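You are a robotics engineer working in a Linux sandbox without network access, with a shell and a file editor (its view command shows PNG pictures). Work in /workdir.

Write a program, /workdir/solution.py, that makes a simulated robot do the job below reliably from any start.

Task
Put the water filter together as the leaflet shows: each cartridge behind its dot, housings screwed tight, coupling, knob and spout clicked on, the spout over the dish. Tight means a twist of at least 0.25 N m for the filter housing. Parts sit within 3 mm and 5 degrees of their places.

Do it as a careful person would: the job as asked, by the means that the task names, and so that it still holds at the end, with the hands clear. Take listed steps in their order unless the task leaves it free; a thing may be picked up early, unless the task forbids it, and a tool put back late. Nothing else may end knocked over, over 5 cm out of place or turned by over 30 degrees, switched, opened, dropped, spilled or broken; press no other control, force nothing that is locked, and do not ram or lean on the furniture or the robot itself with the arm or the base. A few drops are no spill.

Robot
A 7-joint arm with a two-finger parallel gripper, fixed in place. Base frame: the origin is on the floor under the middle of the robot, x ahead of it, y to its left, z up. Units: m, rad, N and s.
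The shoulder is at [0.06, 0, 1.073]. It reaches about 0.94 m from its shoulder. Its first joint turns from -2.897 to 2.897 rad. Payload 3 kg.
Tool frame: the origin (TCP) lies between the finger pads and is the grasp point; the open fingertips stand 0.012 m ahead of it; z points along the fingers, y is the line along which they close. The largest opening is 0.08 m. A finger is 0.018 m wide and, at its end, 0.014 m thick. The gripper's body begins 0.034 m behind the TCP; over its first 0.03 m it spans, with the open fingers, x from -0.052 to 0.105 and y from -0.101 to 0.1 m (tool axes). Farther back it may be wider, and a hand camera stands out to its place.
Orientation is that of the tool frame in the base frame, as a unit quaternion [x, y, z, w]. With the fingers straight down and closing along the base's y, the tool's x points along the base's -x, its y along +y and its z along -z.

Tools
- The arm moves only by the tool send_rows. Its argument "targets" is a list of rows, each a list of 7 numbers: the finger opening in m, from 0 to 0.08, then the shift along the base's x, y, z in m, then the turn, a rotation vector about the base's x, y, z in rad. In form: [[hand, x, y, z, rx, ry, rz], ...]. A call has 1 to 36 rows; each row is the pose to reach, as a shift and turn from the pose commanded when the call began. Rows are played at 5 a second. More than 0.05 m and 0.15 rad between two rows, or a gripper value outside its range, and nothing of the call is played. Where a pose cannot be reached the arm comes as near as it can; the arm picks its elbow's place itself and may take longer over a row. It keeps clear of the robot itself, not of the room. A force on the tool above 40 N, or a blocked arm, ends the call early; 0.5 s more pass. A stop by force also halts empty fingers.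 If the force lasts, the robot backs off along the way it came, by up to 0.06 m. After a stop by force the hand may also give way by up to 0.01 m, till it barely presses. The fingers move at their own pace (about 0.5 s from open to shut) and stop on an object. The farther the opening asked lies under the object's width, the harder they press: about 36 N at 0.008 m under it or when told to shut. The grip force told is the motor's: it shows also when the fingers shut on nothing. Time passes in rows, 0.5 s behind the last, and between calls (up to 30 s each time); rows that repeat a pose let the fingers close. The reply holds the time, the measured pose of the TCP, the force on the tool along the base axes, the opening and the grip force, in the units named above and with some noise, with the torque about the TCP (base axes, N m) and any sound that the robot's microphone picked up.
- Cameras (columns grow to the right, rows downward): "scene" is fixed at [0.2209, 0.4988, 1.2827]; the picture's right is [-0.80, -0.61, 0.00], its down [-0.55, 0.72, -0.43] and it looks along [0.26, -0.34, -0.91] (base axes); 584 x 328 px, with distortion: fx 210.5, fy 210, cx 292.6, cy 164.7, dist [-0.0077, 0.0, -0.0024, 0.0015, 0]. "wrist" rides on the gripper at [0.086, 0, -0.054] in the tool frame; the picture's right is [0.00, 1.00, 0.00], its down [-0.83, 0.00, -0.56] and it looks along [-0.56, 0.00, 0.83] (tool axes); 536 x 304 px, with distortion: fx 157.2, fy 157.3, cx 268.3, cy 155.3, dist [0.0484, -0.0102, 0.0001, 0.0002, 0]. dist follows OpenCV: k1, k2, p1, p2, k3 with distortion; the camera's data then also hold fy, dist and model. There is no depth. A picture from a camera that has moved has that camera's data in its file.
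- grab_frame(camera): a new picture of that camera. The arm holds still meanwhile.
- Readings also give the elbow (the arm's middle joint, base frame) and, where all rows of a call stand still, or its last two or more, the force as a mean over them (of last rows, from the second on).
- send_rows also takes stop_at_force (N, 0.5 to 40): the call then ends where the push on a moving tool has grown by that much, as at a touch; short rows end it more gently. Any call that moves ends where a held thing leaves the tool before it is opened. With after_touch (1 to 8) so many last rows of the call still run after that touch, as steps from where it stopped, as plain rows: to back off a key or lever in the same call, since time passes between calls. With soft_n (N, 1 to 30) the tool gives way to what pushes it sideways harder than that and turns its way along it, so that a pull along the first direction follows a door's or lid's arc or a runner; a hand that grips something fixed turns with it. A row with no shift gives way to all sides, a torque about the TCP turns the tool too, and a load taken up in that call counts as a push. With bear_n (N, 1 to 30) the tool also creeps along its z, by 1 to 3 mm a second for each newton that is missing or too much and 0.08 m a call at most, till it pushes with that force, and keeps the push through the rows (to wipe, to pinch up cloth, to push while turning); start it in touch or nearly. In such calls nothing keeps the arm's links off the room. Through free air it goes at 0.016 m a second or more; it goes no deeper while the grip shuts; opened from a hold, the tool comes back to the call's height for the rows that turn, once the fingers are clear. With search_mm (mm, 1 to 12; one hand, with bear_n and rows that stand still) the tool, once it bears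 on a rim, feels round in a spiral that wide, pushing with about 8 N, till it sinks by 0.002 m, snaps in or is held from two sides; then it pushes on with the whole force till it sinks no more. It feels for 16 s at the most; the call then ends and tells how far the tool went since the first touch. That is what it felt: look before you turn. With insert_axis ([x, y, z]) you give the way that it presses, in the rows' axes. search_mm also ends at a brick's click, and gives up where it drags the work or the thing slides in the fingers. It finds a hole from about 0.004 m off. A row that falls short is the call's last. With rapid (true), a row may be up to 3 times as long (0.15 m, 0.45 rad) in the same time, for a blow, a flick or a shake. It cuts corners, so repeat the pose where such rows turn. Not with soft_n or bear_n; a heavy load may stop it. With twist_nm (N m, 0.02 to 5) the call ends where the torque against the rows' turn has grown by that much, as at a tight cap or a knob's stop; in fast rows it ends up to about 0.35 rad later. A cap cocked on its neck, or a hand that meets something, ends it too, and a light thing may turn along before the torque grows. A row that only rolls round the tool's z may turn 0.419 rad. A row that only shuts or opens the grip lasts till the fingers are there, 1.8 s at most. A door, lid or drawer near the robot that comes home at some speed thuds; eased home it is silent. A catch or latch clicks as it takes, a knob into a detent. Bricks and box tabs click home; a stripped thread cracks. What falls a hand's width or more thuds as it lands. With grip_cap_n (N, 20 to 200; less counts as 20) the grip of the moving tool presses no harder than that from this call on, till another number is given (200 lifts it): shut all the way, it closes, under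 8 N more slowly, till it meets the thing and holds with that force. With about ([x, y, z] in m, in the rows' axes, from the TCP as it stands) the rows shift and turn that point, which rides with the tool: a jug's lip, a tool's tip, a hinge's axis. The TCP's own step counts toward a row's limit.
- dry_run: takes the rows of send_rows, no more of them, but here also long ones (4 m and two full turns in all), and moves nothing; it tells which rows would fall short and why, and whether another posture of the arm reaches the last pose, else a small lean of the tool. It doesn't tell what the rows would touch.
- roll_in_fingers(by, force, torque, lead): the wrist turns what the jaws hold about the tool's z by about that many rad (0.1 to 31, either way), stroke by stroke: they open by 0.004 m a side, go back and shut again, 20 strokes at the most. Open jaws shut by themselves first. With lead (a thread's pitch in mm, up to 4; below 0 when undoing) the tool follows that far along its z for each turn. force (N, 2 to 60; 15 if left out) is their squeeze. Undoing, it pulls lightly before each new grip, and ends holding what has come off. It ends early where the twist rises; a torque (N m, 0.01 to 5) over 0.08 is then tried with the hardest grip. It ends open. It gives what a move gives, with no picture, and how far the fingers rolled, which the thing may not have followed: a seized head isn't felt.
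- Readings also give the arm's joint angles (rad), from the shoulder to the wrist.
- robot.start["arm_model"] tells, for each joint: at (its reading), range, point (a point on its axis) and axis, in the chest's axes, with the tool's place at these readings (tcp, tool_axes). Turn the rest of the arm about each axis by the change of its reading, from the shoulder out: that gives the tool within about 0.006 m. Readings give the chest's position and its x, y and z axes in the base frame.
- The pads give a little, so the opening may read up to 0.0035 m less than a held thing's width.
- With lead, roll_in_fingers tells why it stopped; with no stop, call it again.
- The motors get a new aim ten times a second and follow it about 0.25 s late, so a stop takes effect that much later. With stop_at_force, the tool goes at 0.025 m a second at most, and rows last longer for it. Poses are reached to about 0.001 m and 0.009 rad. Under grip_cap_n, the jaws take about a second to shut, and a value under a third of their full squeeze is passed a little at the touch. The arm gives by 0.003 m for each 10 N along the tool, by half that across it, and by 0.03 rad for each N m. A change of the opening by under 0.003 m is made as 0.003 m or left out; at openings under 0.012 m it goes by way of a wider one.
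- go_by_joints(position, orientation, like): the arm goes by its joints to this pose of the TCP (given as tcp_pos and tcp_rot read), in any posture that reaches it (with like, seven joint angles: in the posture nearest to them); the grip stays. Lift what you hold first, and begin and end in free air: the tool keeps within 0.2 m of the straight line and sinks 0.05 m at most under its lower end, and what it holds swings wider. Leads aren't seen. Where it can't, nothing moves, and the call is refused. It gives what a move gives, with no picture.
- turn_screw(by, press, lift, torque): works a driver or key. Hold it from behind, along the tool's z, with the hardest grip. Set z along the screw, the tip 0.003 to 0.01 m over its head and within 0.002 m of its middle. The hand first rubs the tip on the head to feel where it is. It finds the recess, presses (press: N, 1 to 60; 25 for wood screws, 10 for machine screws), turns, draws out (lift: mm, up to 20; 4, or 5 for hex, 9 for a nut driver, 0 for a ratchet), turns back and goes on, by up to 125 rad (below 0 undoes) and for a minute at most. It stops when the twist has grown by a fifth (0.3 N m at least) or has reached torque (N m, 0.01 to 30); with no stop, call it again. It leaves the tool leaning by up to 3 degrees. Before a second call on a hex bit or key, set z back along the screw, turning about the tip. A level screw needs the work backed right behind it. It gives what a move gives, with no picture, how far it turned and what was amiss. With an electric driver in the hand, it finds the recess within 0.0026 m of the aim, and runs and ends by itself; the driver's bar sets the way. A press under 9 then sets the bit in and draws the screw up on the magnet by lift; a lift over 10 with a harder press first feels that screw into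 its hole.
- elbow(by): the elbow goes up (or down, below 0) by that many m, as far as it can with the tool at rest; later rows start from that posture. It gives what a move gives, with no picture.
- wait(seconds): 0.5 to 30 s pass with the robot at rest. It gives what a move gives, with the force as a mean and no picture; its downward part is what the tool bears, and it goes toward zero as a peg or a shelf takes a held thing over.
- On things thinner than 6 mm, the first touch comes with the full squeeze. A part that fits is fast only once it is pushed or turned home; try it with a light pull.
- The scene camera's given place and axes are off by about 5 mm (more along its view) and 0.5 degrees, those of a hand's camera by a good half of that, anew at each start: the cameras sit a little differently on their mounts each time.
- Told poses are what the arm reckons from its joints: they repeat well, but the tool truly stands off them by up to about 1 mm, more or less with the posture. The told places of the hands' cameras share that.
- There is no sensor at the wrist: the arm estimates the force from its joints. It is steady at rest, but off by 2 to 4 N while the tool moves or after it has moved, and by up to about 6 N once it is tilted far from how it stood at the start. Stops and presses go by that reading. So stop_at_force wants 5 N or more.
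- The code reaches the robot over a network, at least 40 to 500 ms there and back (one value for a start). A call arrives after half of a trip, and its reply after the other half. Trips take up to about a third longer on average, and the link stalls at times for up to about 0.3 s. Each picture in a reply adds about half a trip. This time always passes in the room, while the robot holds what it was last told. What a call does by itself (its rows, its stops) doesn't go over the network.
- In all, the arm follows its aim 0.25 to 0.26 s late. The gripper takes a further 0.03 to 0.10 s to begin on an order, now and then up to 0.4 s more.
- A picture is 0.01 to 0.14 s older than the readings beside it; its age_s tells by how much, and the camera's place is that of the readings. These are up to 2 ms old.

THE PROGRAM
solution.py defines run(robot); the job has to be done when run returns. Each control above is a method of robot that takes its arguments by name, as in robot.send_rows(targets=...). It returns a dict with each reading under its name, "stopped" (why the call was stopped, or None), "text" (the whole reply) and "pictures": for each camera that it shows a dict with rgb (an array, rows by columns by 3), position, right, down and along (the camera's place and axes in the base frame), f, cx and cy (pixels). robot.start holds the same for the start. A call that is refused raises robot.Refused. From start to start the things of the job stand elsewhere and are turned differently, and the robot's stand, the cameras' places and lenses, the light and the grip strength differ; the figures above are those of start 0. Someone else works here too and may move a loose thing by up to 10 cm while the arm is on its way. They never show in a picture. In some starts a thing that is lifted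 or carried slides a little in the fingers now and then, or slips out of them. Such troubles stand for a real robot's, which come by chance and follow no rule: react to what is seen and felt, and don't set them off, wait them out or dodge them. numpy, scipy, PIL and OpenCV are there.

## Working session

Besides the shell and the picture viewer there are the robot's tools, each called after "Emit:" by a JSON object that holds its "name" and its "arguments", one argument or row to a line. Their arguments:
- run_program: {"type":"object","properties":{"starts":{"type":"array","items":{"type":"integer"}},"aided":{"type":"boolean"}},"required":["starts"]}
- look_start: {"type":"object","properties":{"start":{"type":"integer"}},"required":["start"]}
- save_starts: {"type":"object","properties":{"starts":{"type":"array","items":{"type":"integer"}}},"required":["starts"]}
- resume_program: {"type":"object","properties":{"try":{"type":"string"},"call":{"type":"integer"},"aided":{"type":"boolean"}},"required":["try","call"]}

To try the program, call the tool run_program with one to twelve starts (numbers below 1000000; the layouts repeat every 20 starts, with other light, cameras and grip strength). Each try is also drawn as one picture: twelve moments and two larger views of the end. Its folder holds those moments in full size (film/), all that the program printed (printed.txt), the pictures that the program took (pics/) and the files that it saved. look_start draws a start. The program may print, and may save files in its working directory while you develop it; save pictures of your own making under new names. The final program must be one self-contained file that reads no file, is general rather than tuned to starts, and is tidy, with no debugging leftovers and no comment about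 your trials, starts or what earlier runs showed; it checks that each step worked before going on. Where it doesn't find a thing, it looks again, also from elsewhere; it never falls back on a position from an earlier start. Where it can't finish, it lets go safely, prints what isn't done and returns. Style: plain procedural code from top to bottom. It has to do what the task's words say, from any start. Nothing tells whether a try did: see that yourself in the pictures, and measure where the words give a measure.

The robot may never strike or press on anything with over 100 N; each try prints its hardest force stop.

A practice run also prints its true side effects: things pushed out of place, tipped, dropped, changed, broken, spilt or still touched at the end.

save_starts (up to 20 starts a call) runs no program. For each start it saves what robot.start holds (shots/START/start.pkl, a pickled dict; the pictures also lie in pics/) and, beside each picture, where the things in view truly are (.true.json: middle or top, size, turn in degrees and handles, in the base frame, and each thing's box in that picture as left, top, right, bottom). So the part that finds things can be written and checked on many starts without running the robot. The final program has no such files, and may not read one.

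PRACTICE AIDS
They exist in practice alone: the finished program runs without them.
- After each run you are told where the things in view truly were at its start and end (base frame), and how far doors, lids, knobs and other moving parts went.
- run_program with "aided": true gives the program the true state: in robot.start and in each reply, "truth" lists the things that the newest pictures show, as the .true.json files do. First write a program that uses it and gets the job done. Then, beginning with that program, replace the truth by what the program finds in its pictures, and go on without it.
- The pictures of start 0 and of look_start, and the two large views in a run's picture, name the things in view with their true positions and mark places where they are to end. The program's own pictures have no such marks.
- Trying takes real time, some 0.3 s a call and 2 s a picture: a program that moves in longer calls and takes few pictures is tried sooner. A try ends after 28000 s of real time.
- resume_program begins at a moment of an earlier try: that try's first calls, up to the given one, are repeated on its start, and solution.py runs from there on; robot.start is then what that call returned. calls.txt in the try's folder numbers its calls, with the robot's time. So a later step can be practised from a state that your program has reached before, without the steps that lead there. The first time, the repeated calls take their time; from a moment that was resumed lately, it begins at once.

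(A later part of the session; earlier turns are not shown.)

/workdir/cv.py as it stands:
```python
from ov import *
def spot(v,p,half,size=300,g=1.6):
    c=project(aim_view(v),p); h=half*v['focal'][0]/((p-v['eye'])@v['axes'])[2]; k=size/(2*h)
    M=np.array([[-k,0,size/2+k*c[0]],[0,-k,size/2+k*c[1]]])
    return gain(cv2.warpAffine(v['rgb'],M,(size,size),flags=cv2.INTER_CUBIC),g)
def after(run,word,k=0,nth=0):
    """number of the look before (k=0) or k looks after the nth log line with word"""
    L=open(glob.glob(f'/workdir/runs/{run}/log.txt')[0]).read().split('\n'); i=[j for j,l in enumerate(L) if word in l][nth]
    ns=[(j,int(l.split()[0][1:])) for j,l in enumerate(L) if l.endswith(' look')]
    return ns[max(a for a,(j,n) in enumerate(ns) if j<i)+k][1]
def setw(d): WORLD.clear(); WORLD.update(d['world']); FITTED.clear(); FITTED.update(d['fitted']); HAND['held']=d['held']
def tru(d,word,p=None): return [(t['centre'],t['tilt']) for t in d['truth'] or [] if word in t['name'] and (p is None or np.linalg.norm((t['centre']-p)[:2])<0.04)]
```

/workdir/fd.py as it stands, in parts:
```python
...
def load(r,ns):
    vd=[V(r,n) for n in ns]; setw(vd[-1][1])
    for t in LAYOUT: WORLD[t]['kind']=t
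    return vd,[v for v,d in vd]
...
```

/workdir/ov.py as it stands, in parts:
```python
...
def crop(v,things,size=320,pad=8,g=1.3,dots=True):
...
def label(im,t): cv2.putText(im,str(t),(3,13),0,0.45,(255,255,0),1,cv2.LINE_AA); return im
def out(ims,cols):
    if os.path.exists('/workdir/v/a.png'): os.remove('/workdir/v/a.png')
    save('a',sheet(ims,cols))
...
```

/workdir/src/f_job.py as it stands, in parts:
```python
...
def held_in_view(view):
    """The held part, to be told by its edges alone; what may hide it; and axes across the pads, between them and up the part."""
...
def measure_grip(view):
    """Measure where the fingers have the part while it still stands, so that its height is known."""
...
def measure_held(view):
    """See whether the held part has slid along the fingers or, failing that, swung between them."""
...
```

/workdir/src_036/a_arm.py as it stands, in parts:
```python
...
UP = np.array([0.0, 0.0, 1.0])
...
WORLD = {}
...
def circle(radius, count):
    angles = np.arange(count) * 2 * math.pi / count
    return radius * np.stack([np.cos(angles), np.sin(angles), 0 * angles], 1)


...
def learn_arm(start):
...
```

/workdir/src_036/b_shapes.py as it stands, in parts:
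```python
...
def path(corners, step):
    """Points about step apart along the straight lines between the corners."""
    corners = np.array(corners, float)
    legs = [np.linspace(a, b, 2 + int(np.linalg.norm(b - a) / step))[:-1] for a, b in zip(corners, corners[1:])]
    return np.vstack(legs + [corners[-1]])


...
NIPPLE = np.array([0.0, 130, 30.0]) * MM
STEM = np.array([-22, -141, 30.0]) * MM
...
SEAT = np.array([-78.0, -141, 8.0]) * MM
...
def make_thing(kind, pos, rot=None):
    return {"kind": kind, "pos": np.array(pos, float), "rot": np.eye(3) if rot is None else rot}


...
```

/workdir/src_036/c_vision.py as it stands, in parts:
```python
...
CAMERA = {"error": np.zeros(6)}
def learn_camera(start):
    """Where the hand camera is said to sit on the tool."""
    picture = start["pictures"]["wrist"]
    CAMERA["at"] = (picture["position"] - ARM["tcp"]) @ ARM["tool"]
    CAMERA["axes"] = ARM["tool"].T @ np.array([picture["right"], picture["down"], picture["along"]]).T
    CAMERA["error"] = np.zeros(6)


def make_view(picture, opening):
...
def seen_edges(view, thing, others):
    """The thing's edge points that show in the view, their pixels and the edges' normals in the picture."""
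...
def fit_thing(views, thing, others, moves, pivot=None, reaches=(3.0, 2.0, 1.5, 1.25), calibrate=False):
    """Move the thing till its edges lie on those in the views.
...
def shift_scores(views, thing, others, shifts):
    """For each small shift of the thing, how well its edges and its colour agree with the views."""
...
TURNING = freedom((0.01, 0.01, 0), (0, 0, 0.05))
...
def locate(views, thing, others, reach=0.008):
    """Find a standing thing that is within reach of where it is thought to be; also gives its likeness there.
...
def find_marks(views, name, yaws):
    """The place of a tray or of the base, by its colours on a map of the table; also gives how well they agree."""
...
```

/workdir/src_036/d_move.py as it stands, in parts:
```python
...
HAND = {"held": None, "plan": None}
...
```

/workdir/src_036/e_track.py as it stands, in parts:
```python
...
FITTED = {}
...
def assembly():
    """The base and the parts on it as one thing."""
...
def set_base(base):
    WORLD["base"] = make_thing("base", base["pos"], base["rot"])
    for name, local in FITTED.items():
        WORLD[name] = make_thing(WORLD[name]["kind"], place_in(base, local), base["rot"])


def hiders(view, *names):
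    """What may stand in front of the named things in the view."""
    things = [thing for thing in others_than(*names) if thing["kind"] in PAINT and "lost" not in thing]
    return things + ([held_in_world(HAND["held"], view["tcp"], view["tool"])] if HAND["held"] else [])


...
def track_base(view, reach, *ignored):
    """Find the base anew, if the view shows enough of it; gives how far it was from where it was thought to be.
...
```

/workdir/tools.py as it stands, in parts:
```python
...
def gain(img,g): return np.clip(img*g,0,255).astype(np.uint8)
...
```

```bash
cd /workdir && cat src/z_dev.py | head -60; cat ov.py | head -50; for r in $(ls -d runs/03[2-5]_* ); do [ -f $r/log.txt ] && echo "$(basename $r): $(W=6000 ./sm.sh $(basename $r) spout | grep '== spout' | tr ';' '\n' | grep -E '^(held|grip|gap|TROUBLE)' | sed -E 's/^(held|grip) \[[^,]*, [^,]*, ([^]]*)\] \[[^]]*\] [^T]*T\[[^,]*,[^,]*,([^]]*)\].*/\2(\3)/' | tr '\n' ' ' | cut -c1-260)"; done
```

```text
import pickle, time
DEV = {"n": 0, "truth": None, "t0": time.time(), "halt": 0}
def fmt(x):
    if isinstance(x, np.ndarray): return str(np.round(x, 4).tolist())
    if isinstance(x, (float, np.floating)): return "%.4g" % x
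    return str(x)
LOG = open("log.txt", "w", buffering=1)
def debug(*a): print("   ", *[fmt(x) for x in a], file=LOG)
KNOWN = ("clock", "tcp_", "wrist_force", "torque", "width", "gripper_force", "joint", "elbow", "chest")
class Spy:
    def __init__(s, robot): s.r = robot; s.start = robot.start; s.Refused = robot.Refused; s.calls = 0; DEV["truth"] = robot.start.get("truth")
    def __getattr__(s, name):
        def call(**kw):
            r = getattr(s.r, name)(**kw); s.calls += 1
            if r.get("truth"): DEV["truth"] = r["truth"]
            if name == "grab_frame":
                p = dict(r["pictures"][kw["camera"]]); p["rgb"] = cv2.imencode(".png", p["rgb"])[1]
                pickle.dump(dict(p=p, width=HAND.get("width"), world=WORLD, fitted=FITTED, err=CAMERA["error"], held=HAND.get("held"), truth=r.get("truth"), at=CAMERA["at"], axes=CAMERA["axes"]), open("p%04d.pkl" % s.calls, "wb"))
                print("#%d look" % s.calls, file=LOG)
            elif "tcp_pos" in r:
                extra = " | ".join(l for l in r["text"].split("\n") if not l.startswith(KNOWN))
                print("#%d %s %s t%.0f p%s F%s T%s w%s q%s %s" % (s.calls, name[:5], {k: v for k, v in kw.items() if k not in ("targets", "position", "orientation", "like")} or "", r["clock"], r["tcp_pos"], r["wrist_force"], r["torque"], r["width"], np.round(r["joint angles"], 1).tolist() if name != "send_rows" else "", extra), file=LOG)
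                if r["clock"] > DEV.get("cap", 2500): raise SystemExit("time cap")
            return r
        return call
NAMES = {"water filter base": "base", "housing seal": "seal", "sediment cartridge": "sediment", "carbon cartridge": "carbon", "ceramic cartridge": "ceramic", "cartridge cap": "cap", "drip dish": "dish", "drip grille": "grille", "filter housing": "housing", "inlet coupling": "coupling"}
BASES = [[0.464, 0.142], [0.49, 0.143], [0.551, 0.141], [0.396, 0.464], [0.505, 0.289], [0.429, 0.139], [0.584, 0.148], [0.404, 0.243], [0.421, 0.429], [0.579, 0.298], [0.451, 0.155], [0.436, 0.255], [0.601, 0.207], [0.501, 0.308], [0.547, 0.14], [0.565, 0.154], [0.502, 0.143], [0.516, 0.255], [0.457, 0.159], [0.401, 0.295]]
def held_truth(view, thing):
    kind = HAND["held"]["kind"]
    ts = [t for t in DEV["truth"] or [] if NAMES.get(t["name"], t["name"].split()[-1]) == kind]
    if not ts or kind == "spout": return ""
    mid = place_in(thing, UP * grip_of(kind)["top"] / 2)
    t = min(ts, key=lambda t: np.linalg.norm(t["centre"] - mid))
    return "T" + str(np.round((t["centre"] - mid) @ view["tool"] * 1e3, 1).tolist()).replace(" ", "") + str(t["tilt"])
def lost_truth(name):
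    kind = name.split()[0]
    known = [middle_of(o) for o in others_than(name) if o["kind"] == kind]
    return [(t["centre"], t["tilt"]) for t in DEV["truth"] or [] if NAMES.get(t["name"], "") == kind and all(np.linalg.norm(t["centre"] - k) > 0.015 for k in known)]
def seal_truth(tag, local):
    seat = place_in(WORLD["base"], local)
    debug(tag, [(np.round((t["centre"] - seat) * 1e3 - [0, 0, 2], 0).tolist(), t["tilt"]) for t in DEV["truth"] or [] if "seal" in t["name"] and np.linalg.norm(t["centre"] - seat) < 0.04])
def dev_steps(steps, robot):
    layout = int(np.linalg.norm(np.array(BASES) - place_in(WORLD["base"], np.array([-0.0325, -0.013, 0]))[:2], axis=1).argmin())
    want = SUBSET.get(layout)
    debug("layout", layout, want)
    DEV["layout"] = layout
    if want is None: return steps
    if isinstance(want, int): return [(n, l) for n, l in steps if l[1] == NECKS[want][1] or n == "spout"]
    return [(n, l) for n, l in steps if n.split()[0] in want]
SUBSET = {}
from dv import *
from pv import P
import os
def V(run,n):
    d=P(run,n); CAMERA['at']=d['at']; CAMERA['axes']=d['axes']; CAMERA['error']=d['err']
    v=make_view(d['p'],d['width']); v['rgb']=d['p']['rgb']; return v,d
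def crop(v,things,size=320,pad=8,g=1.3,dots=True):
    allp=[seen_edges(aim_view(v),t,[o for o in things if o is not t])[1] for t in things]
    uv=allp[0] if len(allp[0]) else np.array([[0,0],[535,303.]])
    c=(uv.min(0)+uv.max(0))/2; h=np.ptp(uv,axis=0).max()/2+pad; k=size/(2*h)
    M=np.array([[-k,0,size/2+k*c[0]],[0,-k,size/2+k*c[1]]])
    im=gain(cv2.warpAffine(v.get('rgb',v['image']),M,(size,size),flags=cv2.INTER_CUBIC),g)
    if dots:
        for u in np.vstack(allp): cv2.circle(im,tuple(np.round((M[:,:2]@u+M[:,2])*16).astype(int).tolist()),14,(0,255,0),-1,cv2.LINE_AA,4)
    return im
def label(im,t): cv2.putText(im,str(t),(3,13),0,0.45,(255,255,0),1,cv2.LINE_AA); return im
def out(ims,cols):
    if os.path.exists('/workdir/v/a.png'): os.remove('/workdir/v/a.png')
    save('a',sheet(ims,cols))
def nums(run): return [int(f[-8:-4]) for f in sorted(glob.glob(f'/workdir/runs/{run}'+('' if '_' in run else '*')+'/p[0-9]*.pkl'))]
def VS(run,sl=slice(None)): return [V(run,n)[0] for n in nums(run)[sl]]
032_start0: 
032_start1: 
032_start14: 
032_start16: 
032_start2: 
032_start4: 
032_start5: grip [-0.4, -0.9, -0.0] [0.002, 0.006, 0.0] 0.73 0.33  TROUBLE DROPPED on purpose held [1.2, 0.0, -0.5] [-0.0, -0.002, -0.001] 0.28 0.17 0.28  held [-1.5, -0.0, 0.6] [0.0, 0.003, 0.0] 0.27 0.21 0.27  held [-0.3, -0.0, 0.1] [0.0, 0.001, 0.0] 0.25 0.21 0.27  TRO
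032_start6: grip [1.3, -0.0, -0.1] [0.0, 0.018, -0.0] 0.77 0.38  TROUBLE DROPPED on purpose TROUBLE the fingers met something on the way to the spout TROUBLE the fingers met something on the way to the spout TROUBLE the fingers met something on the way to the spout TROUBL
033_start20: grip [-0.1, -0.1, -0.0] [-0.001, 0.003, 0.0] 0.45 0.26  held [-0.4, -0.0, 0.2] [-0.0, -0.003, 0.0] 0.69 0.31 0.32  held [0.5, 0.3, 3.6] [-0.001, 0.003, 0.0] 0.65 0.34 0.34  held [-0.0, 0.1, 0.3] [-0.001, -0.0, 0.0] 0.61 0.33 0.33  gap -2.186 gap after push -3.
033_start23: 
033_start27: 
033_start29: grip [0.2, -0.4, -0.0] [-0.0, 0.003, 0.0] 0.68 0.29  held [0.1, 0.2, -5.7] [-0.0, 0.001, 0.0] 0.27 0.15 0.24  TROUBLE the base isn't to be seen held [-0.4, -0.1, -0.6] [0.0, -0.003, -0.0] 0.34 0.15 0.24  TROUBLE the base isn't to be seen held [-0.1, -0.2, -3.2
033_start30: grip [-0.1, 0.3, 0.0] [-0.0, 0.004, 0.0] 0.63 0.34  held [-0.7, 0.3, -2.5] [-0.001, -0.004, 0.0] 0.7 0.34 0.36  held [0.5, 0.3, 1.4] [-0.001, 0.003, 0.0] 0.7 0.36 0.35  held [-0.5, 0.1, 1.2] [-0.0, -0.004, 0.0] 0.72 0.34 0.33  gap 0.9418 gap after push -0.1579
033_start31: grip [0.5, -0.4, -0.0] [0.0, 0.007, -0.0] 0.73 0.32  held [-0.5, 0.2, -1.0] [-0.0, -0.003, 0.0] 0.48 0.26 0.27  held [0.3, 0.4, 1.4] [-0.001, 0.002, 0.0] 0.75 0.35 0.36  held [0.1, 0.1, 0.3] [-0.0, 0.0, 0.0] 0.72 0.36 0.37  gap 0.8469 gap after push -0.2468 Tr
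033_start32: grip [2.2, 0.1, -0.0] [0.001, 0.013, 0.0] 0.75 0.32  held [-0.3, 0.6, -0.7] [-0.001, -0.002, 0.0] 0.52 0.31 0.31  held [-0.3, 0.5, -1.2] [-0.002, -0.002, 0.0] 0.69 0.32 0.34  held [0.6, 0.2, 0.0] [-0.001, 0.004, 0.0] 0.68 0.34 0.36  gap 3.356 gap after push 2.
033_start33: grip [2.2, 0.2, -0.0] [-0.001, 0.013, 0.0] 0.71 0.32  held [-0.4, -0.2, -0.2] [0.001, -0.003, -0.0] 0.63 0.33 0.34  held [-0.1, -0.1, 0.0] [-0.0, -0.0, 0.0] 0.79 0.37 0.37  held [0.1, 0.0, 0.1] [-0.0, 0.001, 0.0] 0.76 0.38 0.4  gap 1.514 gap after push 0.4136 
033_start35: grip [0.6, -1.0, -0.0] [0.002, 0.01, -0.0] 0.73 0.37  held [-0.4, -0.3, -0.9] [0.001, -0.003, -0.0] 0.81 0.37 0.37  held [-0.1, -0.1, 2.4] [0.001, -0.001, -0.0] 0.75 0.39 0.39  gap -0.128 gap after push -1.031 True 
033_start37: grip [0.3, -0.9, -0.0] [0.001, 0.005, -0.0] 0.77 0.33  held [0.1, 0.0, -3.2] [0.0, 0.001, -0.0] 0.59 0.28 0.31  held [-0.2, 0.9, 0.3] [-0.002, -0.001, 0.0] 0.71 0.32 0.32  held [-0.4, 0.2, 0.6] [-0.001, -0.003, 0.0] 0.76 0.36 0.36  gap 4.263 gap after push 2.9
033_start38: grip [0.6, -0.4, -0.0] [0.001, 0.002, -0.0] 0.68 0.32  held [-0.7, 0.4, -2.2] [-0.001, -0.005, 0.0] 0.52 0.32 0.31  held [-0.2, 0.3, 0.4] [-0.001, -0.001, 0.0] 0.54 0.31 0.32  held [-0.1, 0.3, -0.7] [-0.001, -0.001, 0.0] 0.72 0.36 0.35  held [0.4, 0.2, 0.7] [-
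033_start39: grip [1.1, -0.1, -0.0] [0.001, 0.01, -0.0] 0.75 0.31  held [0.5, -0.1, 0.4] [0.001, 0.003, -0.0] 0.46 0.23 0.23  TROUBLE the base isn't to be seen held [-0.4, -0.5, -5.4] [0.001, -0.003, -0.0] 0.33 0.22 0.22  held [0.2, 0.0, -7.5] [-0.0, 0.002, 0.0] 0.37 0.24 
034_start40: 
034_start41: 
034_start42: 
034_start44: 
034_start45: grip [-0.2, -0.2, 0.0] [0.001, 0.004, -0.0] 0.63 0.29  TROUBLE DROPPED on purpose TROUBLE the fingers met something on the way to the spout TROUBLE the fingers met something on the way to the spout TROUBLE the fingers met something on the way to the spout TROU
034_start47: grip [0.1, -0.4, -0.0] [-0.0, 0.003, 0.0] 0.74 0.34  TROUBLE DROPPED on purpose held [-3.0, -0.1, -2.0] [-0.0, -0.0, 0.0] 0.13 0.11 0.17  held [-5.4, 0.1, -3.4] [0.0, -0.002, -0.0] 0.25 0.16 0.18  held [4.6, -0.2, 2.6] [0.0, 0.003, -0.0] 0.22 0.16 0.18  held [
034_start48: 
034_start49: grip [2.5, 0.8, -0.0] [-0.001, 0.016, 0.0] 0.62 0.33  TROUBLE DROPPED on purpose held [1.5, 0.3, 0.3] [0.0, 0.005, 0.001] 0.35 0.3 0.34  held [0.6, 0.1, -0.2] [-0.0, -0.003, -0.0] 0.34 0.31 0.33  held [0.0, 0.0, 0.0] [-0.0, 0.0, -0.0] 0.27 0.3 0.3  held [0.5, 
034_start52: grip [-0.1, 1.3, 0.0] [-0.001, 0.003, 0.0] 0.7 0.35  held [0.0, -0.0, 0.6] [-0.0, 0.0, 0.0] 0.74 0.4 0.4  held [-0.0, 0.1, 0.5] [-0.0, -0.0, 0.0] 0.86 0.42 0.42  held [0.0, -0.0, 0.2] [-0.0, 0.0, 0.0] 0.86 0.44 0.44  gap 0.03532 gap after push -1.08 True 
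034_start54: 
034_start56: 
034_start59: grip [1.2, 0.8, -0.0] [-0.001, 0.006, 0.0] 0.79 0.31  TROUBLE DROPPED on purpose TROUBLE there is no room for the hand TROUBLE there is no room for the hand TROUBLE there is no room for the hand TROUBLE there is no room for the hand TROUBLE there is no room fo
035_start61: grip [0.1, 1.3, 0.0] [-0.001, 0.004, 0.0] 0.26  held [-0.1, 0.5, -1.0] [-0.002, -0.001, 0.0] 0.32 0.32  held [0.4, 0.7, 0.6] [-0.002, 0.003, 0.0] 0.37 0.38  gap 2.591 gap after push 1.381 True 
035_start62: grip [-0.3, 0.8, -0.0] [-0.001, 0.01, -0.0] 0.34  held [-0.7, 0.4, -1.8] [-0.001, -0.005, 0.0] 0.29 0.31  held [0.4, 0.5, 0.0] [-0.001, 0.003, -0.0] 0.39 0.39  held [0.1, 0.1, -0.2] [-0.0, 0.001, -0.0] 0.36 0.37  gap 3.34 gap after push 2.134 True 
035_start63: grip [2.4, 1.8, -0.0] [-0.001, 0.014, -0.0] 0.28  held [-0.2, -0.2, -2.9] [0.0, -0.001, -0.0] 0.28 0.3  held [0.5, 0.0, -0.3] [-0.0, 0.003, 0.0] 0.35 0.39  held [0.1, -0.0, 1.1] [0.0, 0.0, -0.0] 0.37 0.38  gap 3.811 gap after push 2.524 True 
035_start64: grip [0.6, 0.6, -0.0] [-0.0, 0.015, -0.0] 0.37  held [0.4, -0.5, -2.3] [0.001, 0.003, -0.0] 0.29 0.29  held [0.1, 0.1, 0.9] [0.0, 0.0, -0.0] 0.33 0.33  held [0.1, -0.0, -0.5] [0.0, 0.0, -0.0] 0.32 0.34  gap 2.736 gap after push 1.936 True 
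035_start65: grip [1.2, 0.4, -0.0] [-0.0, 0.007, 0.0] 0.27  held [0.3, -0.3, 1.6] [0.001, 0.002, -0.0] 0.29 0.32  held [0.6, 0.2, -1.2] [-0.001, 0.004, 0.0] 0.33 0.36  held [0.1, -0.0, -0.4] [-0.0, 0.001, 0.0] 0.32 0.34  gap 1.736 gap after push 0.2388 True 
035_start66: grip [2.3, -0.9, 0.0] [0.002, 0.014, 0.0] 0.34  held [0.2, -0.3, 0.9] [0.001, 0.001, 0.0] 0.34 0.36  held [0.1, 0.2, -1.2] [-0.0, 0.001, -0.0] 0.41 0.43  held [0.0, 0.1, 0.1] [0.0, 0.0, 0.0] 0.41 0.43  held [0.0, -0.0, -0.2] [0.0, 0.0, 0.0] 0.4 0.43  gap 1.618
035_start67: grip [1.2, -1.3, 0.0] [0.002, 0.011, 0.0] 0.32  held [0.0, 0.4, -2.3] [-0.0, -0.0, -0.0] 0.33 0.3  held [-0.2, 0.3, 2.1] [-0.001, -0.001, -0.0] 0.36 0.36  held [-0.2, 0.2, 0.9] [-0.0, -0.001, -0.0] 0.34 0.36  gap 0.606 gap after push -0.5921 True 
035_start68: grip [2.9, -0.8, -0.0] [0.001, 0.023, 0.0] 0.3  held [-0.6, 0.0, -1.2] [-0.0, -0.004, 0.0] 0.27 0.29  held [0.1, -0.3, 0.2] [0.001, 0.001, -0.0] 0.36 0.37  held [-0.4, -0.1, -0.4] [0.001, -0.003, -0.0] 0.35 0.37  held [-0.2, -0.0, 1.2] [0.0, -0.001, -0.0] 0.37
035_start69: grip [0.3, -0.1, -0.0] [0.001, 0.012, -0.0] 0.32  held [0.3, -0.2, -2.2] [0.001, 0.002, -0.0] 0.31 0.33  held [0.4, -0.1, 0.1] [0.0, 0.003, -0.0] 0.33 0.35  held [-0.1, -0.1, 0.5] [0.0, -0.001, -0.0] 0.35 0.35  gap 2.915 gap after push 1.607 True 
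035_start74: grip [-0.3, -0.1, -0.0] [0.001, 0.011, 0.0] 0.35  held [-0.2, -0.3, -3.7] [0.001, -0.001, -0.0] 0.29 0.3  held [-0.0, -0.3, 1.2] [0.001, -0.0, -0.0] 0.38 0.4  held [-0.5, -0.2, 1.0] [0.001, -0.004, -0.0] 0.36 0.37  gap 3.045 gap after push 2.048 True 
035_start76: grip [-0.3, 0.5, -0.0] [0.0, 0.007, -0.0] 0.36  held [0.6, -0.2, 0.7] [0.001, 0.004, -0.0] 0.32 0.33  held [0.1, -0.2, -0.0] [0.001, 0.001, -0.0] 0.33 0.35  held [0.2, -0.1, -0.8] [0.0, 0.001, -0.0] 0.36 0.34  held [0.0, -0.1, 1.2] [0.0, 0.0, -0.0] 0.33 0.34  
035_start79: grip [0.6, 1.2, -0.0] [-0.001, 0.004, 0.0] 0.31  held [-0.1, 0.1, -2.0] [-0.001, -0.001, 0.0] 0.37 0.38  held [-0.0, 0.1, -0.3] [-0.001, -0.0, 0.0] 0.38 0.4  held [0.3, 0.1, 0.3] [-0.001, 0.002, 0.0] 0.4 0.4  gap 3.007 gap after push 1.998 True awk: cmd. line:1: warning: command line argument `runs/032_start1' is a directory: skipped
awk: cmd. line:1: warning: command line argument `runs/032_start14' is a directory: skipped
```

```bash
cd /workdir && sed -n 1,250p src/e_track.py; sed -n 1,58p src/b_shapes.py | grep -n -E "SPOUT|SOCKET"; cat dv.py pv.py | head -60
```

```text
# ---------------------------------------------------------------- keeping track of the things

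FITTED = {}
MISSED = set()
CARTRIDGES = ("sediment", "carbon", "ceramic")
TALL = CARTRIDGES + ("housing", "spout")
# The likeness below which a thing doesn't count as seen.
FAINT = {"dish": 0.3, "grille": 0.23, "housing": 0.33, "spout": 0.38, "base": 0.27, "sediment": 0.36}


def seen(thing, score):
    return score > FAINT.get(thing["kind"], 0.4)


def assembly():
    """The base and the parts on it as one thing."""
    shape = dict(SHAPES["base"], tubes=list(SHAPES["base"]["tubes"]))
    for name, local in FITTED.items():
        x, y, z = local / MM
        shape["tubes"] += [(x, y, z + foot, z + top, *rest) for _, _, foot, top, *rest in shape_of(WORLD[name])["tubes"]]
    return dict(WORLD["base"], shape=shape)


def set_base(base):
    WORLD["base"] = make_thing("base", base["pos"], base["rot"])
    for name, local in FITTED.items():
        WORLD[name] = make_thing(WORLD[name]["kind"], place_in(base, local), base["rot"])


def hiders(view, *names):
    """What may stand in front of the named things in the view."""
    things = [thing for thing in others_than(*names) if thing["kind"] in PAINT and "lost" not in thing]
    return things + ([held_in_world(HAND["held"], view["tcp"], view["tool"])] if HAND["held"] else [])


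def offset_between(base, other):
    return np.linalg.norm(place_in(base, SOCKET) - place_in(other, SOCKET)) + np.linalg.norm(base["pos"] - other["pos"])


def track_base(view, reach, *ignored):
    """Find the base anew, if the view shows enough of it; gives how far it was from where it was thought to be.
    A faint likeness is enough right at its place, when there is no better one round about."""
    before, others = assembly(), hiders(view, "base", *FITTED, *ignored)
    if len(seen_edges(view, before, others)[0]) < 18:
        return 0.0
    base, score = locate([view], before, others, reach)
    debug("base", np.round((base["pos"] - before["pos"])[:2] * 1e3, 1), round(math.degrees(wrap(yaw_of(base) - yaw_of(before))), 2), round(score, 2))
    if not seen(base, score):
        turned = [dict(before, rot=turn(UP * angle) @ before["rot"]) for angle in np.arange(-0.4, 0.41, 0.08)]
        moved, better = max((search([view], guess, others, 0.11) for guess in turned), key=lambda match: match[1])
        debug("BASE SEARCHED", moved["pos"], better)
        if seen(moved, better):
            base = moved
        elif not seen(base, 1.4 * score) or offset_between(base, before) > 0.008:
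            raise Trouble("the base isn't to be seen")
    set_base(base)
    return offset_between(base, before)


def floor_at(spots):
    """The height of the table, a tray's floor or the base's top under each spot."""
    floor = np.full(len(spots), TABLE)
    for tray in LAYOUT:
        floor[np.abs(((spots - WORLD[tray]["pos"]) @ WORLD[tray]["rot"])[:, :2]).max(1) < 0.123] += TRAY_FLOOR
    local = (spots - WORLD["base"]["pos"]) @ WORLD["base"]["rot"] / MM
    for low, high in SHAPES["base"]["boxes"]:
        floor[((local > low) & (local < high))[:, :2].all(1)] = TABLE + high[2] * MM
    return floor


def ground_under(thing):
    """The height at which the thing's foot stands at its place: on the floor there, or on its rails."""
    rests = [0]
    for tray, parts in LAYOUT.items():
        local = (thing["pos"] - WORLD[tray]["pos"]) @ WORLD[tray]["rot"] / MM
        rests += [z for name, (x, y, z) in parts.items() if name.split()[0] == thing["kind"]
                  and math.hypot(local[0] - x, (local[1] - y) * (0.3 if thing["kind"] == "seal" else 1)) < 13]
    return floor_at(thing["pos"][None])[0] + max(rests) * MM


def stands(thing):
    return tilt_of(thing) < (0.25 if thing["kind"] == "spout" else 0.05)


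def track_part(views, name, reach, passing=False):
    """Find a loose part anew, near its place or else round about; gives whether it was seen, and marks it as lost if not.
    A faint likeness is enough right at its place, or in passing."""
    before, others = WORLD[name], hiders(views[0], name)
    thing, score = locate(views, before, nearby(others, before, views), reach if stands(before) else 0.016)
    debug("part", name, np.round((thing["pos"] - before["pos"])[:2] * 1e3, 1), round(score, 2))
    if seen(thing, 1.7 * score) and np.linalg.norm(thing["pos"] - before["pos"]) < 0.003:
        WORLD[name] = thing
        return True
    if passing and seen(thing, 1.7 * score) and not seen(thing, score):
        return True
    if not seen(thing, score) and stands(before):
        moved, _ = search(views, before, others, 0.11)
        moved, better = locate(views, dict(moved, pos=np.r_[moved["pos"][:2], ground_under(moved)]), others, 0.01)
        debug("SEARCHED", name, np.round((moved["pos"] - before["pos"]) * 1e3, 1), round(score, 2), round(better, 2))
        if better > 1.5 * score:
            thing, score = moved, (0.75 if passing else 0.9) * better
    found = seen(thing, score if stands(before) else 1.3 * score)
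    WORLD[name] = thing if found else dict(before, lost="unseen")
    return found


def track_around(view, spot, *ignored):
    """Follow the loose parts near the spot, so that the hand keeps clear of any that were moved."""
    for name, thing in list(WORLD.items()):
        if (thing["kind"] in PAINT and name not in ("base", *FITTED, *ignored, *MISSED) and "lost" not in thing
                and np.linalg.norm((thing["pos"] - spot)[:2]) < 0.26 and well_shown(view, name)):
            track_part([view], name, 0.004, passing=True)


def well_shown(view, name):
    thing = WORLD[name]
    shown = len(seen_edges(view, thing, nearby(hiders(view, name), thing, [view]))[0])
    points = outline(thing, view["eye"])[0]
    return shown > 0.7 * (~covered(points, view["eye"], thing, -0.3)).sum()


def look_from(robot, pos, yaw, lean=0.0):
    """Take a picture from about this pose."""
    cloud = cloud_without()
    choices = [(spin, shift) for spin in (0, 0.3, -0.3) for shift in np.vstack([np.zeros(3), circle(0.06, 6), 0.06 * UP])]
    plan = plan_visit(np.array([pos + shift for _, shift in choices]), np.array([tool_down(yaw + spin, lean) for spin, _ in choices]),
                      np.array([abs(spin) + 10 * np.linalg.norm(shift) for spin, shift in choices]), 0.0, 0.08, cloud, HAND["held"])
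    go_over(robot, plan, cloud)
    if np.linalg.norm(plan["hover"] - plan["top"]) > 0.001:
        go_down(robot, plan)
    return look(robot)


def bearing_of(pos):
    return math.atan2(pos[1] - ARM["point"][0, 1], pos[0] - ARM["point"][0, 0])


def survey(robot):
    """Find the base, the trays and the leaflet from high above."""
    move(robot, np.r_[HAND["pos"][:2], 1.1])
    views = []
    for radius, lean, bearings in ((0.36, -0.15, (-0.45, 0.15, 0.75, 1.35)), (0.46, 0.0, (-1.2, -0.5, 0.2, 0.9, 1.6))):
        for bearing in sorted(bearings, reverse=bool(bearing_of(HAND["pos"]) > 0.45)):
            views.append(look_from(robot, ARM["point"][0] * [1, 1, 0] + radius * heading(bearing) + 1.1 * UP, bearing, lean))
        found = {"base": find_marks(views, "base", np.arange(0, 2 * math.pi, 0.05))}
        found.update({tray: find_marks(views, tray, yaw_of(found["base"][0]) + np.arange(-1, 1, 0.05)) for tray in LAYOUT})
        debug("marks", {name: round(score, 2) for name, (_, score) in found.items()})
        if all(score > 0.8 for _, score in found.values()):
            break
    for name, (thing, score) in found.items():
        if score < 0.62:
            raise Trouble(f"the {name} wasn't found")
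        WORLD[name] = locate(views, thing, [])[0]
    set_leaflet(views)
    for tray in LAYOUT:
        lay_out(tray)
    return views


def set_leaflet(views):
    """Where the leaflet isn't made out, the room right behind the base is kept clear."""
    leaflet, score = find_leaflet(views, WORLD["base"])
    debug("leaflet", score)
    WORLD["leaflet"] = leaflet if score > 0.8 else make_thing("leaflet", place_in(WORLD["base"], np.array([0.06, 0, 0])), WORLD["base"]["rot"])


def lay_out(tray):
    for name, local in LAYOUT[tray].items():
        lean = turn([0, -SPOUT_LEAN if name == "spout" else 0, 0])
        WORLD[name] = make_thing(name.split()[0], place_in(WORLD[tray], np.array(local) * MM) + TRAY_FLOOR * UP, WORLD[tray]["rot"] @ lean)


def study_base(robot, far_views):
    """Look at the base from several sides. That tells where the camera truly sits on the hand, and shows the dots."""
    views = []
    for local, spin, lean in (((-40, -15, 250), 0, 0.1), ((-40, -60, 230), -1.1, 0), ((-40, 30, 230), 1.1, 0),
                              ((-20, -60, 100), 0, 0), ((-70, 0, 110), 0, 0.25)):
        views.append(look_from(robot, place_in(WORLD["base"], np.array(local) * MM), yaw_of(WORLD["base"]) + spin, lean))
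        track_base(views[-1], 0.012)
        views[-1]["base"] = WORLD["base"]["pos"]
    views = [view for view in views if np.linalg.norm(view["base"] - WORLD["base"]["pos"]) < 0.025]
    base = fit_thing(views, WORLD["base"], [], TURNING, reaches=(8, 6, 4, 3, 2, 1.5, 1.25), calibrate=True)
    debug("camera", np.round(CAMERA["error"] * [1e3, 1e3, 1e3, 57.3, 57.3, 57.3], 2))
    set_base(base)
    set_leaflet([aim_view(view) for view in far_views[:4] + views[:3]])
    return views[-1]


def shade(view, points, white):
    """How much darker and how much more orange the points are than the white ones."""
    red, green, blue = np.log(np.median(sample(view["image"], project(view, points)), 0) + 8) \
        - np.log(np.median(sample(view["image"], project(view, white)), 0) + 8)
    return np.array([-(red + green + blue) / 3, red - blue])


def match_colours(shades):
    """Which cartridge each of three shades stands for: the most orange is ceramic, the darker of the others carbon."""
    debug("shades", np.round(np.array(shades, float), 2))
    ceramic = max(range(3), key=lambda i: shades[i][1])
    sediment, carbon = sorted(set(range(3)) - {ceramic}, key=lambda i: shades[i][0])
    return {"sediment": sediment, "carbon": carbon, "ceramic": ceramic}


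def read_dots(view):
    """For each cartridge, the neck behind its dot."""
    base = WORLD["base"]
    middles = [dot.mean(0) for dot in DOTS]
    inner = [place_in(base, (middle + 0.4 * (dot - middle)) * MM) for dot, middle in zip(DOTS, middles)]
    beside = [place_in(base, (middle + np.array([[0, -18, 0], [0, 18, 0]])) * MM) for middle in middles]
    return match_colours([shade(view, points, white) for points, white in zip(inner, beside)])


def study_tray(robot, tray, far_views):
    """Find the parts on a tray from close by."""
    middle = WORLD[tray]["pos"]
    facing = yaw_of(WORLD[tray])
    view = look_from(robot, np.r_[middle[:2] - 0.02 * heading(facing)[:2], 0.98], facing + wrap(bearing_of(middle) - facing) / 2, -0.1)
    WORLD[tray] = locate([view] + far_views, WORLD[tray], [])[0]
    lay_out(tray)
    laid = [WORLD[name]["pos"] for name in LAYOUT[tray]]
    if sum(track_part([view], name, 0.01, passing=True) for name in LAYOUT[tray]) < 6:
        raise Trouble(f"the parts on the {tray} weren't found")
    WORLD[tray]["pos"] = WORLD[tray]["pos"] + np.median([WORLD[name]["pos"] - pos for name, pos in zip(LAYOUT[tray], laid)], 0)
    if "spout" in LAYOUT[tray]:
        WORLD[tray]["holder"] = WORLD["spout"]["pos"]
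    else:
        things = [WORLD[name] for name in CARTRIDGES]
        fronts = [thing["pos"] + 0.0175 * unit((view["eye"] - thing["pos"]) * [1, 1, 0]) for thing in things]
        shades = [shade(view, front + np.outer(np.linspace(0.025, 0.07, 9), UP), place_in(thing, CARTRIDGE_TOP[1] * MM))
                  for front, thing in zip(fronts, things)]
        for name, i in match_colours(shades).items():
            WORLD[name] = dict(things[i], kind=name)


# ---------------------------------------------------------------- finding a part that has fallen

# The tilts (rad) in which a part may come to rest.
LYING, OVERTURNED = math.pi / 2, math.pi
TILTS = {"seal": (0, 0.25, 0.5), "dish": (0, 0.25, OVERTURNED), "grille": (0, 0.25), "spout": (LYING, -LYING),
         "knob": (0, LYING, OVERTURNED), "cap": (0, LYING, OVERTURNED)}
TUMBLING = freedom((0.005, 0.005, 0.005), (0.08, 0.08, 0.15))
SEARCH_SPOTS = [("base", -0.03, 0), ("small tray", 0, 0), ("big tray", 0, 0), ("big tray", 0.22, 0.1), ("big tray", 0.05, 0.3),
                ("small tray", 0.22, 0), ("base", -0.25, -0.1), ("big tray", -0.25, 0), ("base", 0.18, 0), ("small tray", 0, -0.28)]
MISTAKEN = []
BARE_SPOUT = {"wires": [(path([[0, 0, 0]] + SPOUT_BENDS, 5), 6.0)]}


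def middle_of(thing):
22:SOCKET = np.array([25.0, -141, 30.0]) * MM
25:SPOUT_BENDS = [[0, 0, 44], [0, 0, 141], [-9.3, 0, 159], [-27, 0, 167.6], [-86.5, 0, 167.6], [-99.6, 0, 160],
46:              "wires": [(path(SPOUT_BENDS, 5), 6.0)]},
from tools import *
import tools
for f in ('a_arm','b_shapes','c_vision','d_move','e_track','f_job'): exec(open(f'/workdir/src/{f}.py').read())
def overlay(view,things,k=3,g=1.3,pad=12,rgb=None,full=False):
    im=gain(up(view['image'] if rgb is None else rgb,k),g); allp=[]
    for t in things:
        pts,px,nn=seen_edges(aim_view(view),t,[o for o in things if o is not t]); allp.append(px)
        for u in px: cv2.circle(im,(int(round((u[0]+.5)*k-.5)),int(round((u[1]+.5)*k-.5))),0 if k<3 else 1,(0,255,0),-1)
    uv=np.vstack(allp)
    if len(uv) and not full:
        lo=np.maximum((uv.min(0)-pad)*k,0).astype(int); hi=((uv.max(0)+pad)*k).astype(int); im=im[lo[1]:hi[1],lo[0]:hi[0]]
    return np.ascontiguousarray(im[::-1,::-1])
def debug(*a): print('   ',*a)
from tools import *
import sys
def P(run,n):
    d=pickle.load(open(glob.glob(f'/workdir/runs/{run}/p{n:04d}.pkl' if '_' in run else f'/workdir/runs/{run}*/p{n:04d}.pkl')[0],'rb')); d['p']['rgb']=cv2.imdecode(d['p']['rgb'],1); return d
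def show(run,ns,k=1.2,cols=2,g=1.3,crop=None,name='a'):
    ims=[]
    for n in ns:
        im=P(run,n)['p']['rgb'][::-1,::-1]
        if crop: im=im[crop[1]:crop[3],crop[0]:crop[2]]
        im=gain(up(np.ascontiguousarray(im),k),g); cv2.putText(im,str(n),(4,16),0,0.6,(255,255,0),2); ims.append(im)
    save(name,sheet(ims,cols))
if __name__=='__main__':
    import os
    if os.path.exists('/workdir/v/a.png'): os.remove('/workdir/v/a.png')
    run=sys.argv[1]; ns=[int(x) for x in sys.argv[2].split(',')]
    kw=eval('dict(%s)'%(sys.argv[3] if len(sys.argv)>3 else ''))
    show(run,ns,**kw)
```

Emit:
{"name": "save_starts", "arguments": {
  "starts": [108]
}}

```text
shots/108: start.pkl, pics/000_scene.true.json, pics/000_wrist.true.json
```

```bash
cd /workdir && cat > un.py <<'E'
# offline views from an unaided run's pics
from cv import *
import json, pickle
def ids(run): return sorted(int(os.path.basename(f).split('_')[0]) for f in glob.glob(f'/workdir/runs/{run}/pics/*_wrist.png'))
def U(run,k,opening=0.08):
    d=json.load(open(f'/workdir/runs/{run}/pics/{k:03d}_wrist.json')); d={a:(np.array(b) if isinstance(b,list) else b) for a,b in d.items()}
    d['rgb']=cv2.imread(f'/workdir/runs/{run}/pics/{k:03d}_wrist.png')[:,:,::-1].copy()
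    v=make_view(d,opening); v['rgb']=d['rgb']; return v
def begin(run,start):
    s=pickle.load(open(f'/workdir/shots/{start}/start.pkl','rb')); learn_arm(s); learn_camera(s)
    I=ids(run)[1:]; far=[U(run,k) for k in I[:4]]
    WORLD.clear(); WORLD['base']=locate(far,find_marks(far,'base',np.arange(0,2*math.pi,0.05))[0],[])[0]
    vs=[U(run,k) for k in I[4:9]]; HAND['held']=None
    for v in vs: track_base(v,0.012)
    set_base(fit_thing(vs,WORLD['base'],[],TURNING,reaches=(8,6,4,3,2,1.5,1.25),calibrate=True))
    print(CAMERA['error'], WORLD['base']['pos'])
E
cat > t.py <<'E'
from un import *
held_truth=lambda *a:''
import cv; cv.__dict__; 
run='037_start108'; begin(run,108)
measure_held.__globals__['held_truth']=lambda *a:''
axis=np.array([0,0,-1.0]); rot=np.stack([np.cross([0,-1,0],axis),[0,-1,0],axis],1)
HAND['held']=dict(make_thing('spout',np.array([0,0,0.147]),rot),name='spout',width=0.011)
v=U(run,864,0.011); measure_grip(v); h0=dict(HAND['held']); print(h0['pos'])
ims=[]
for k in (869,873,876,880,885,901,905):
    v=U(run,k,0.011); HAND['held']=dict(h0)
    before,others,axes=held_in_view(v)
    sl=np.outer(np.arange(-0.014,0.0085,0.002),axes[:,2])
    print(k,np.round(shift_scores([v],before,others,sl),3))
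    ims.append(label(crop(v,[before],size=400),k))
    measure_held(v)
print('cumulative')
HAND['held']=dict(h0)
for k in (873,876,880,885,901,905,909):
    v=U(run,k,0.011); measure_held(v); print(k,np.round(HAND['held']['pos']*1e3,1))
ims.append(label(crop(v,[held_in_view(v)[0]],size=400),k))
out(ims,4)
E
python t.py 2>&1 | cut -c1-200
```

```text
    base [1.  3.6] -0.63 0.68
    base [-0.3 -2.1] 0.65 0.65
    base [-1.6  2.8] -0.13 0.7
    base [ 1.6 -3.2] -1.16 0.54
    base [-0.2  0.9] -0.19 0.5
[ 0.0011444   0.00121657 -0.00566944  0.00080928  0.00074798 -0.00300988] [0.43152643 0.46383412 0.72      ]
    grip [ 0.1  0.6 -0. ] [ 0.    0.01 -0.  ] 0.37 
[1.36730756e-04 6.09123333e-04 1.46971093e-01]
869 [0.23  0.214 0.231 0.235 0.242 0.246 0.257 0.256 0.251 0.266 0.266 0.255]
    held [ 0.3  1.3 -3.6] [-0.004  0.003  0.   ] 0.39 0.32 
873 [0.21  0.217 0.211 0.201 0.227 0.251 0.251 0.255 0.25  0.251 0.219 0.202]
    held [-1.1  0.2  1.8] [-0.    -0.007 -0.   ] 0.25 0.3 
876 [0.24  0.259 0.248 0.233 0.213 0.202 0.228 0.223 0.219 0.207 0.201 0.212]
    held [ 0.9  0.5 11.1] [-0.001  0.005  0.   ] 0.28 0.32 
880 [0.175 0.197 0.191 0.193 0.207 0.202 0.235 0.225 0.239 0.251 0.225 0.225]
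    held [-0.1  1.1 -3.4] [-0.003 -0.001  0.   ] 0.32 0.26 
885 [0.156 0.156 0.173 0.168 0.163 0.179 0.189 0.22  0.215 0.217 0.235 0.224]
    held [ 0.7  0.6 -4.8] [-0.001  0.005  0.   ] 0.27 0.27 
901 [0.169 0.174 0.154 0.169 0.145 0.175 0.208 0.206 0.229 0.207 0.214 0.219]
    held [-0.2  0.7 -3.1] [-0.002 -0.001  0.   ] 0.28 0.24 
905 [0.179 0.182 0.181 0.19  0.174 0.184 0.196 0.22  0.252 0.239 0.267 0.237]
    held [ 0.7  0.9 -5. ] [-0.002  0.006  0.   ] 0.32 0.31 
cumulative
    held [-1.1  0.2  1.8] [-0.    -0.007 -0.   ] 0.25 0.3 
873 [ -0.9   0.8 148.8]
    held [ 1.   0.3 11.7] [-0.001  0.006  0.   ] 0.28 0.31 
876 [1.000e-01 1.200e+00 1.605e+02]
    held [ 1.7 -0.  11.9] [ 0.     0.009 -0.   ] 0.29 0.32 
880 [  1.8   1.2 172.4]
    held [-0.8  0.3 -0. ] [-0.001 -0.005  0.   ] 0.23 0.24 
885 [  0.9   1.4 172.3]
    held [ 0.2  0.1 -7.8] [-0.     0.002  0.   ] 0.23 0.28 
901 [  1.1   1.5 164.5]
    held [0.2 0.1 0.1] [-0.     0.001  0.   ] 0.22 0.3 
905 [  1.3   1.6 164.5]
    held [-0.2 -0.3  1.4] [ 0.    -0.001 -0.   ] 0.24 0.3 
909 [  1.1   1.4 166. ]
```

View /workdir/v/a.png

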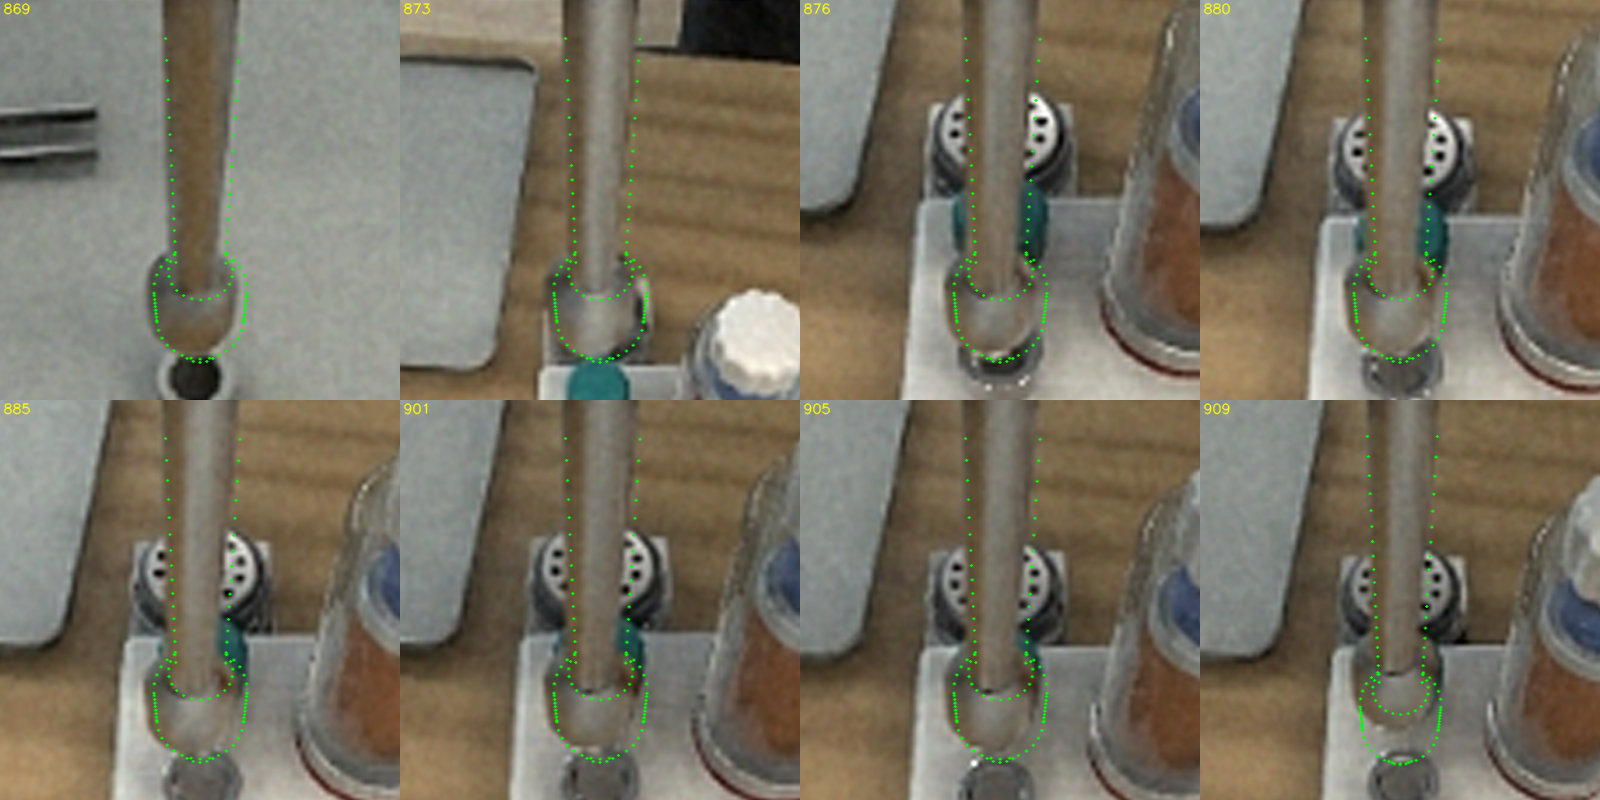

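```bash
cd /workdir && cat > t.py <<'E'
from un import *
run='037_start100'
I=ids(run)
for k in I[30:75]:
    d=json.load(open(f'runs/{run}/pics/{k:03d}_wrist.json')); print(k,d['position'],round(math.degrees(math.atan2(d['right'][1],d['right'][0]))),end=' | ')
E
python t.py; echo; for s in 105 110 107 111; do grep -v -E "(send_rows|grab_frame|go_by_joints|roll_in_fingers)$" runs/037_start$s/calls.txt | head -5; done; ls shots
```

```text
178 [0.3708, -0.3393, 0.9664] 173 | 181 [0.3709, -0.3397, 0.7957] 173 | 187 [0.3696, -0.3413, 0.7656] 173 | 194 [0.357, -0.0634, 0.982] 138 | 198 [0.3583, -0.0648, 0.7863] 139 | 202 [0.3611, -0.0655, 0.7851] 139 | 208 [0.4099, -0.0563, 0.9821] 86 | 213 [0.3595, -0.0643, 0.982] 139 | 216 [0.359, -0.0649, 0.787] 138 | 224 [0.3523, 0.1279, 0.9821] 61 | 236 [0.359, -0.0651, 0.9813] 139 | 240 [0.3592, -0.0651, 0.787] 139 | 259 [0.299, 0.6421, 0.8654] 96 | 265 [0.3464, 0.575, 0.8643] 153 | 272 [0.4292, 0.5781, 0.9244] -149 | 277 [0.3188, 0.7056, 1.0012] 49 | 280 [0.3179, 0.7059, 0.8177] 49 | 286 [0.319, 0.7064, 0.7898] 49 | 293 [0.4312, -0.1089, 1.0014] 113 | 297 [0.3413, 0.0057, 1.0029] 93 | 300 [0.3394, 0.0049, 0.8235] 93 | 304 [0.3406, 0.0059, 0.8223] 93 | 322 [0.388, -0.0663, 0.8562] 153 | 327 [0.2073, 0.5309, 1.0012] 88 | 330 [0.207, 0.5303, 0.8267] 88 | 335 [0.2082, 0.5307, 0.7965] 88 | 342 [0.4018, 0.2513, 1.0018] 64 | 345 [0.4014, 0.253, 0.8382] 64 | 349 [0.4017, 0.2531, 0.8341] 64 | 354 [0.4028, 0.2528, 0.8538] 64 | 379 [0.4123, 0.2763, 0.849] 62 | 385 [0.2028, 0.445, 1.0016] 88 | 388 [0.2045, 0.4454, 0.828] 88 | 393 [0.2047, 0.4462, 0.7968] 88 | 399 [0.4063, 0.1741, 1.0014] 64 | 402 [0.4058, 0.1739, 0.838] 64 | 407 [0.4073, 0.1731, 0.8339] 64 | 412 [0.4071, 0.1732, 0.8539] 64 | 443 [0.4158, 0.1947, 0.8488] 64 | 448 [0.2032, 0.4076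, 1.0003] 88 | 451 [0.203, 0.4088, 0.8272] 88 | 456 [0.2045, 0.4095, 0.7966] 88 | 463 [0.415, 0.0496, 1.0013] 124 | 466 [0.4152, 0.0515, 0.8392] 123 | 470 [0.4153, 0.0501, 0.8337] 123 | 
0
1
10
108
11
12
13
14
15
16
17
18
19
2
3
4
5
6
7
8
9
```

Emit:
{"name": "save_starts", "arguments": {
  "starts": [100,103,105,110]
}}

```text
shots/100: start.pkl, pics/000_scene.true.json, pics/000_wrist.true.json
shots/103: start.pkl, pics/000_scene.true.json, pics/000_wrist.true.json
shots/105: start.pkl, pics/000_scene.true.json, pics/000_wrist.true.json
shots/110: start.pkl, pics/000_scene.true.json, pics/000_wrist.true.json
```

```bash
cd /workdir && cat > t.py <<'E'
from un import *
run='037_start100'; begin(run,100)
measure_held.__globals__['held_truth']=lambda *a:''
for n,l in (('dish',SEAT),('knob',STEM),('coupling',NIPPLE)): FITTED[n]=l; WORLD[n]=make_thing(n,UP)
set_base(WORLD['base']); b0=WORLD['base']
axis=np.array([0,0,-1.0]); rot=np.stack([np.cross([0,-1,0],axis),[0,-1,0],axis],1)
HAND['held']=dict(make_thing('grille',np.array([0,0,0.0165]),rot),name='grille',width=0.047)
ims=[]
for k in (194,198,202,208,213,216,224,236,240):
    v=U(run,k,0.047); print(k); old=assembly()
    try: print('moved',track_base(v,0.008 if v['eye'][2]>0.9 else 0.004))
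    except Trouble as e: print(e)
    o=hiders(v,'base',*FITTED)
    im=gain(up(v['rgb'],1),1.3)
    for t,c in ((old,(255,0,0)),(assembly(),(0,255,0))):
        for u in seen_edges(v,t,o)[1]: cv2.circle(im,(int(round(u[0])),int(round(u[1]))),0,c,-1)
    ims.append(label(np.ascontiguousarray(im[::-1,::-1]),k))
out(ims,3)
E
python t.py 2>&1 | cut -c1-200
```

```text
    base [2.1 1.3] -0.14 0.71
    base [3.5 0.8] 0.04 0.74
    base [-4.1 -3.6] 0.2 0.7
    base [2.1 2.3] -0.25 0.6
    base [-0.1 -0.6] 0.02 0.62
[-1.15649692e-04 -3.37689107e-04  2.68040439e-04 -7.56909938e-03
 -9.44626201e-03 -2.23340720e-05] [0.49448614 0.15676948 0.72      ]
194
    base [ 0.6 -1.1] -0.02 0.65
moved 0.002545457685549043
198
    base [ 0.8 -0.2] -0.06 0.35
moved 0.0015260143740188185
202
    base [-1.  -0.1] 0.33 0.27
moved 0.0012835797823718671
208
    base [0.6 1.2] -0.29 0.66
moved 0.0023229644523270684
213
    base [-0.4 -0.9] 0.08 0.65
moved 0.0018998038940385713
216
    base [ 0.5 -0.2] -0.03 0.27
    BASE SEARCHED [0.50676559 0.14982312 0.72      ] 0.3424521991185287
moved 0.021169147709280692
224
    base [-5.6  6.8] 0.1 0.35
moved 0.017516635672885257
236
    base [-2.5 -1.1] 1.49 0.45
moved 0.0039787522864999335
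240
    base [-1.5  0.6] 0.83 0.22
    BASE SEARCHED [0.50267286 0.28384238 0.72      ] 0.3544777417169857
moved 0.2684567284515189
```

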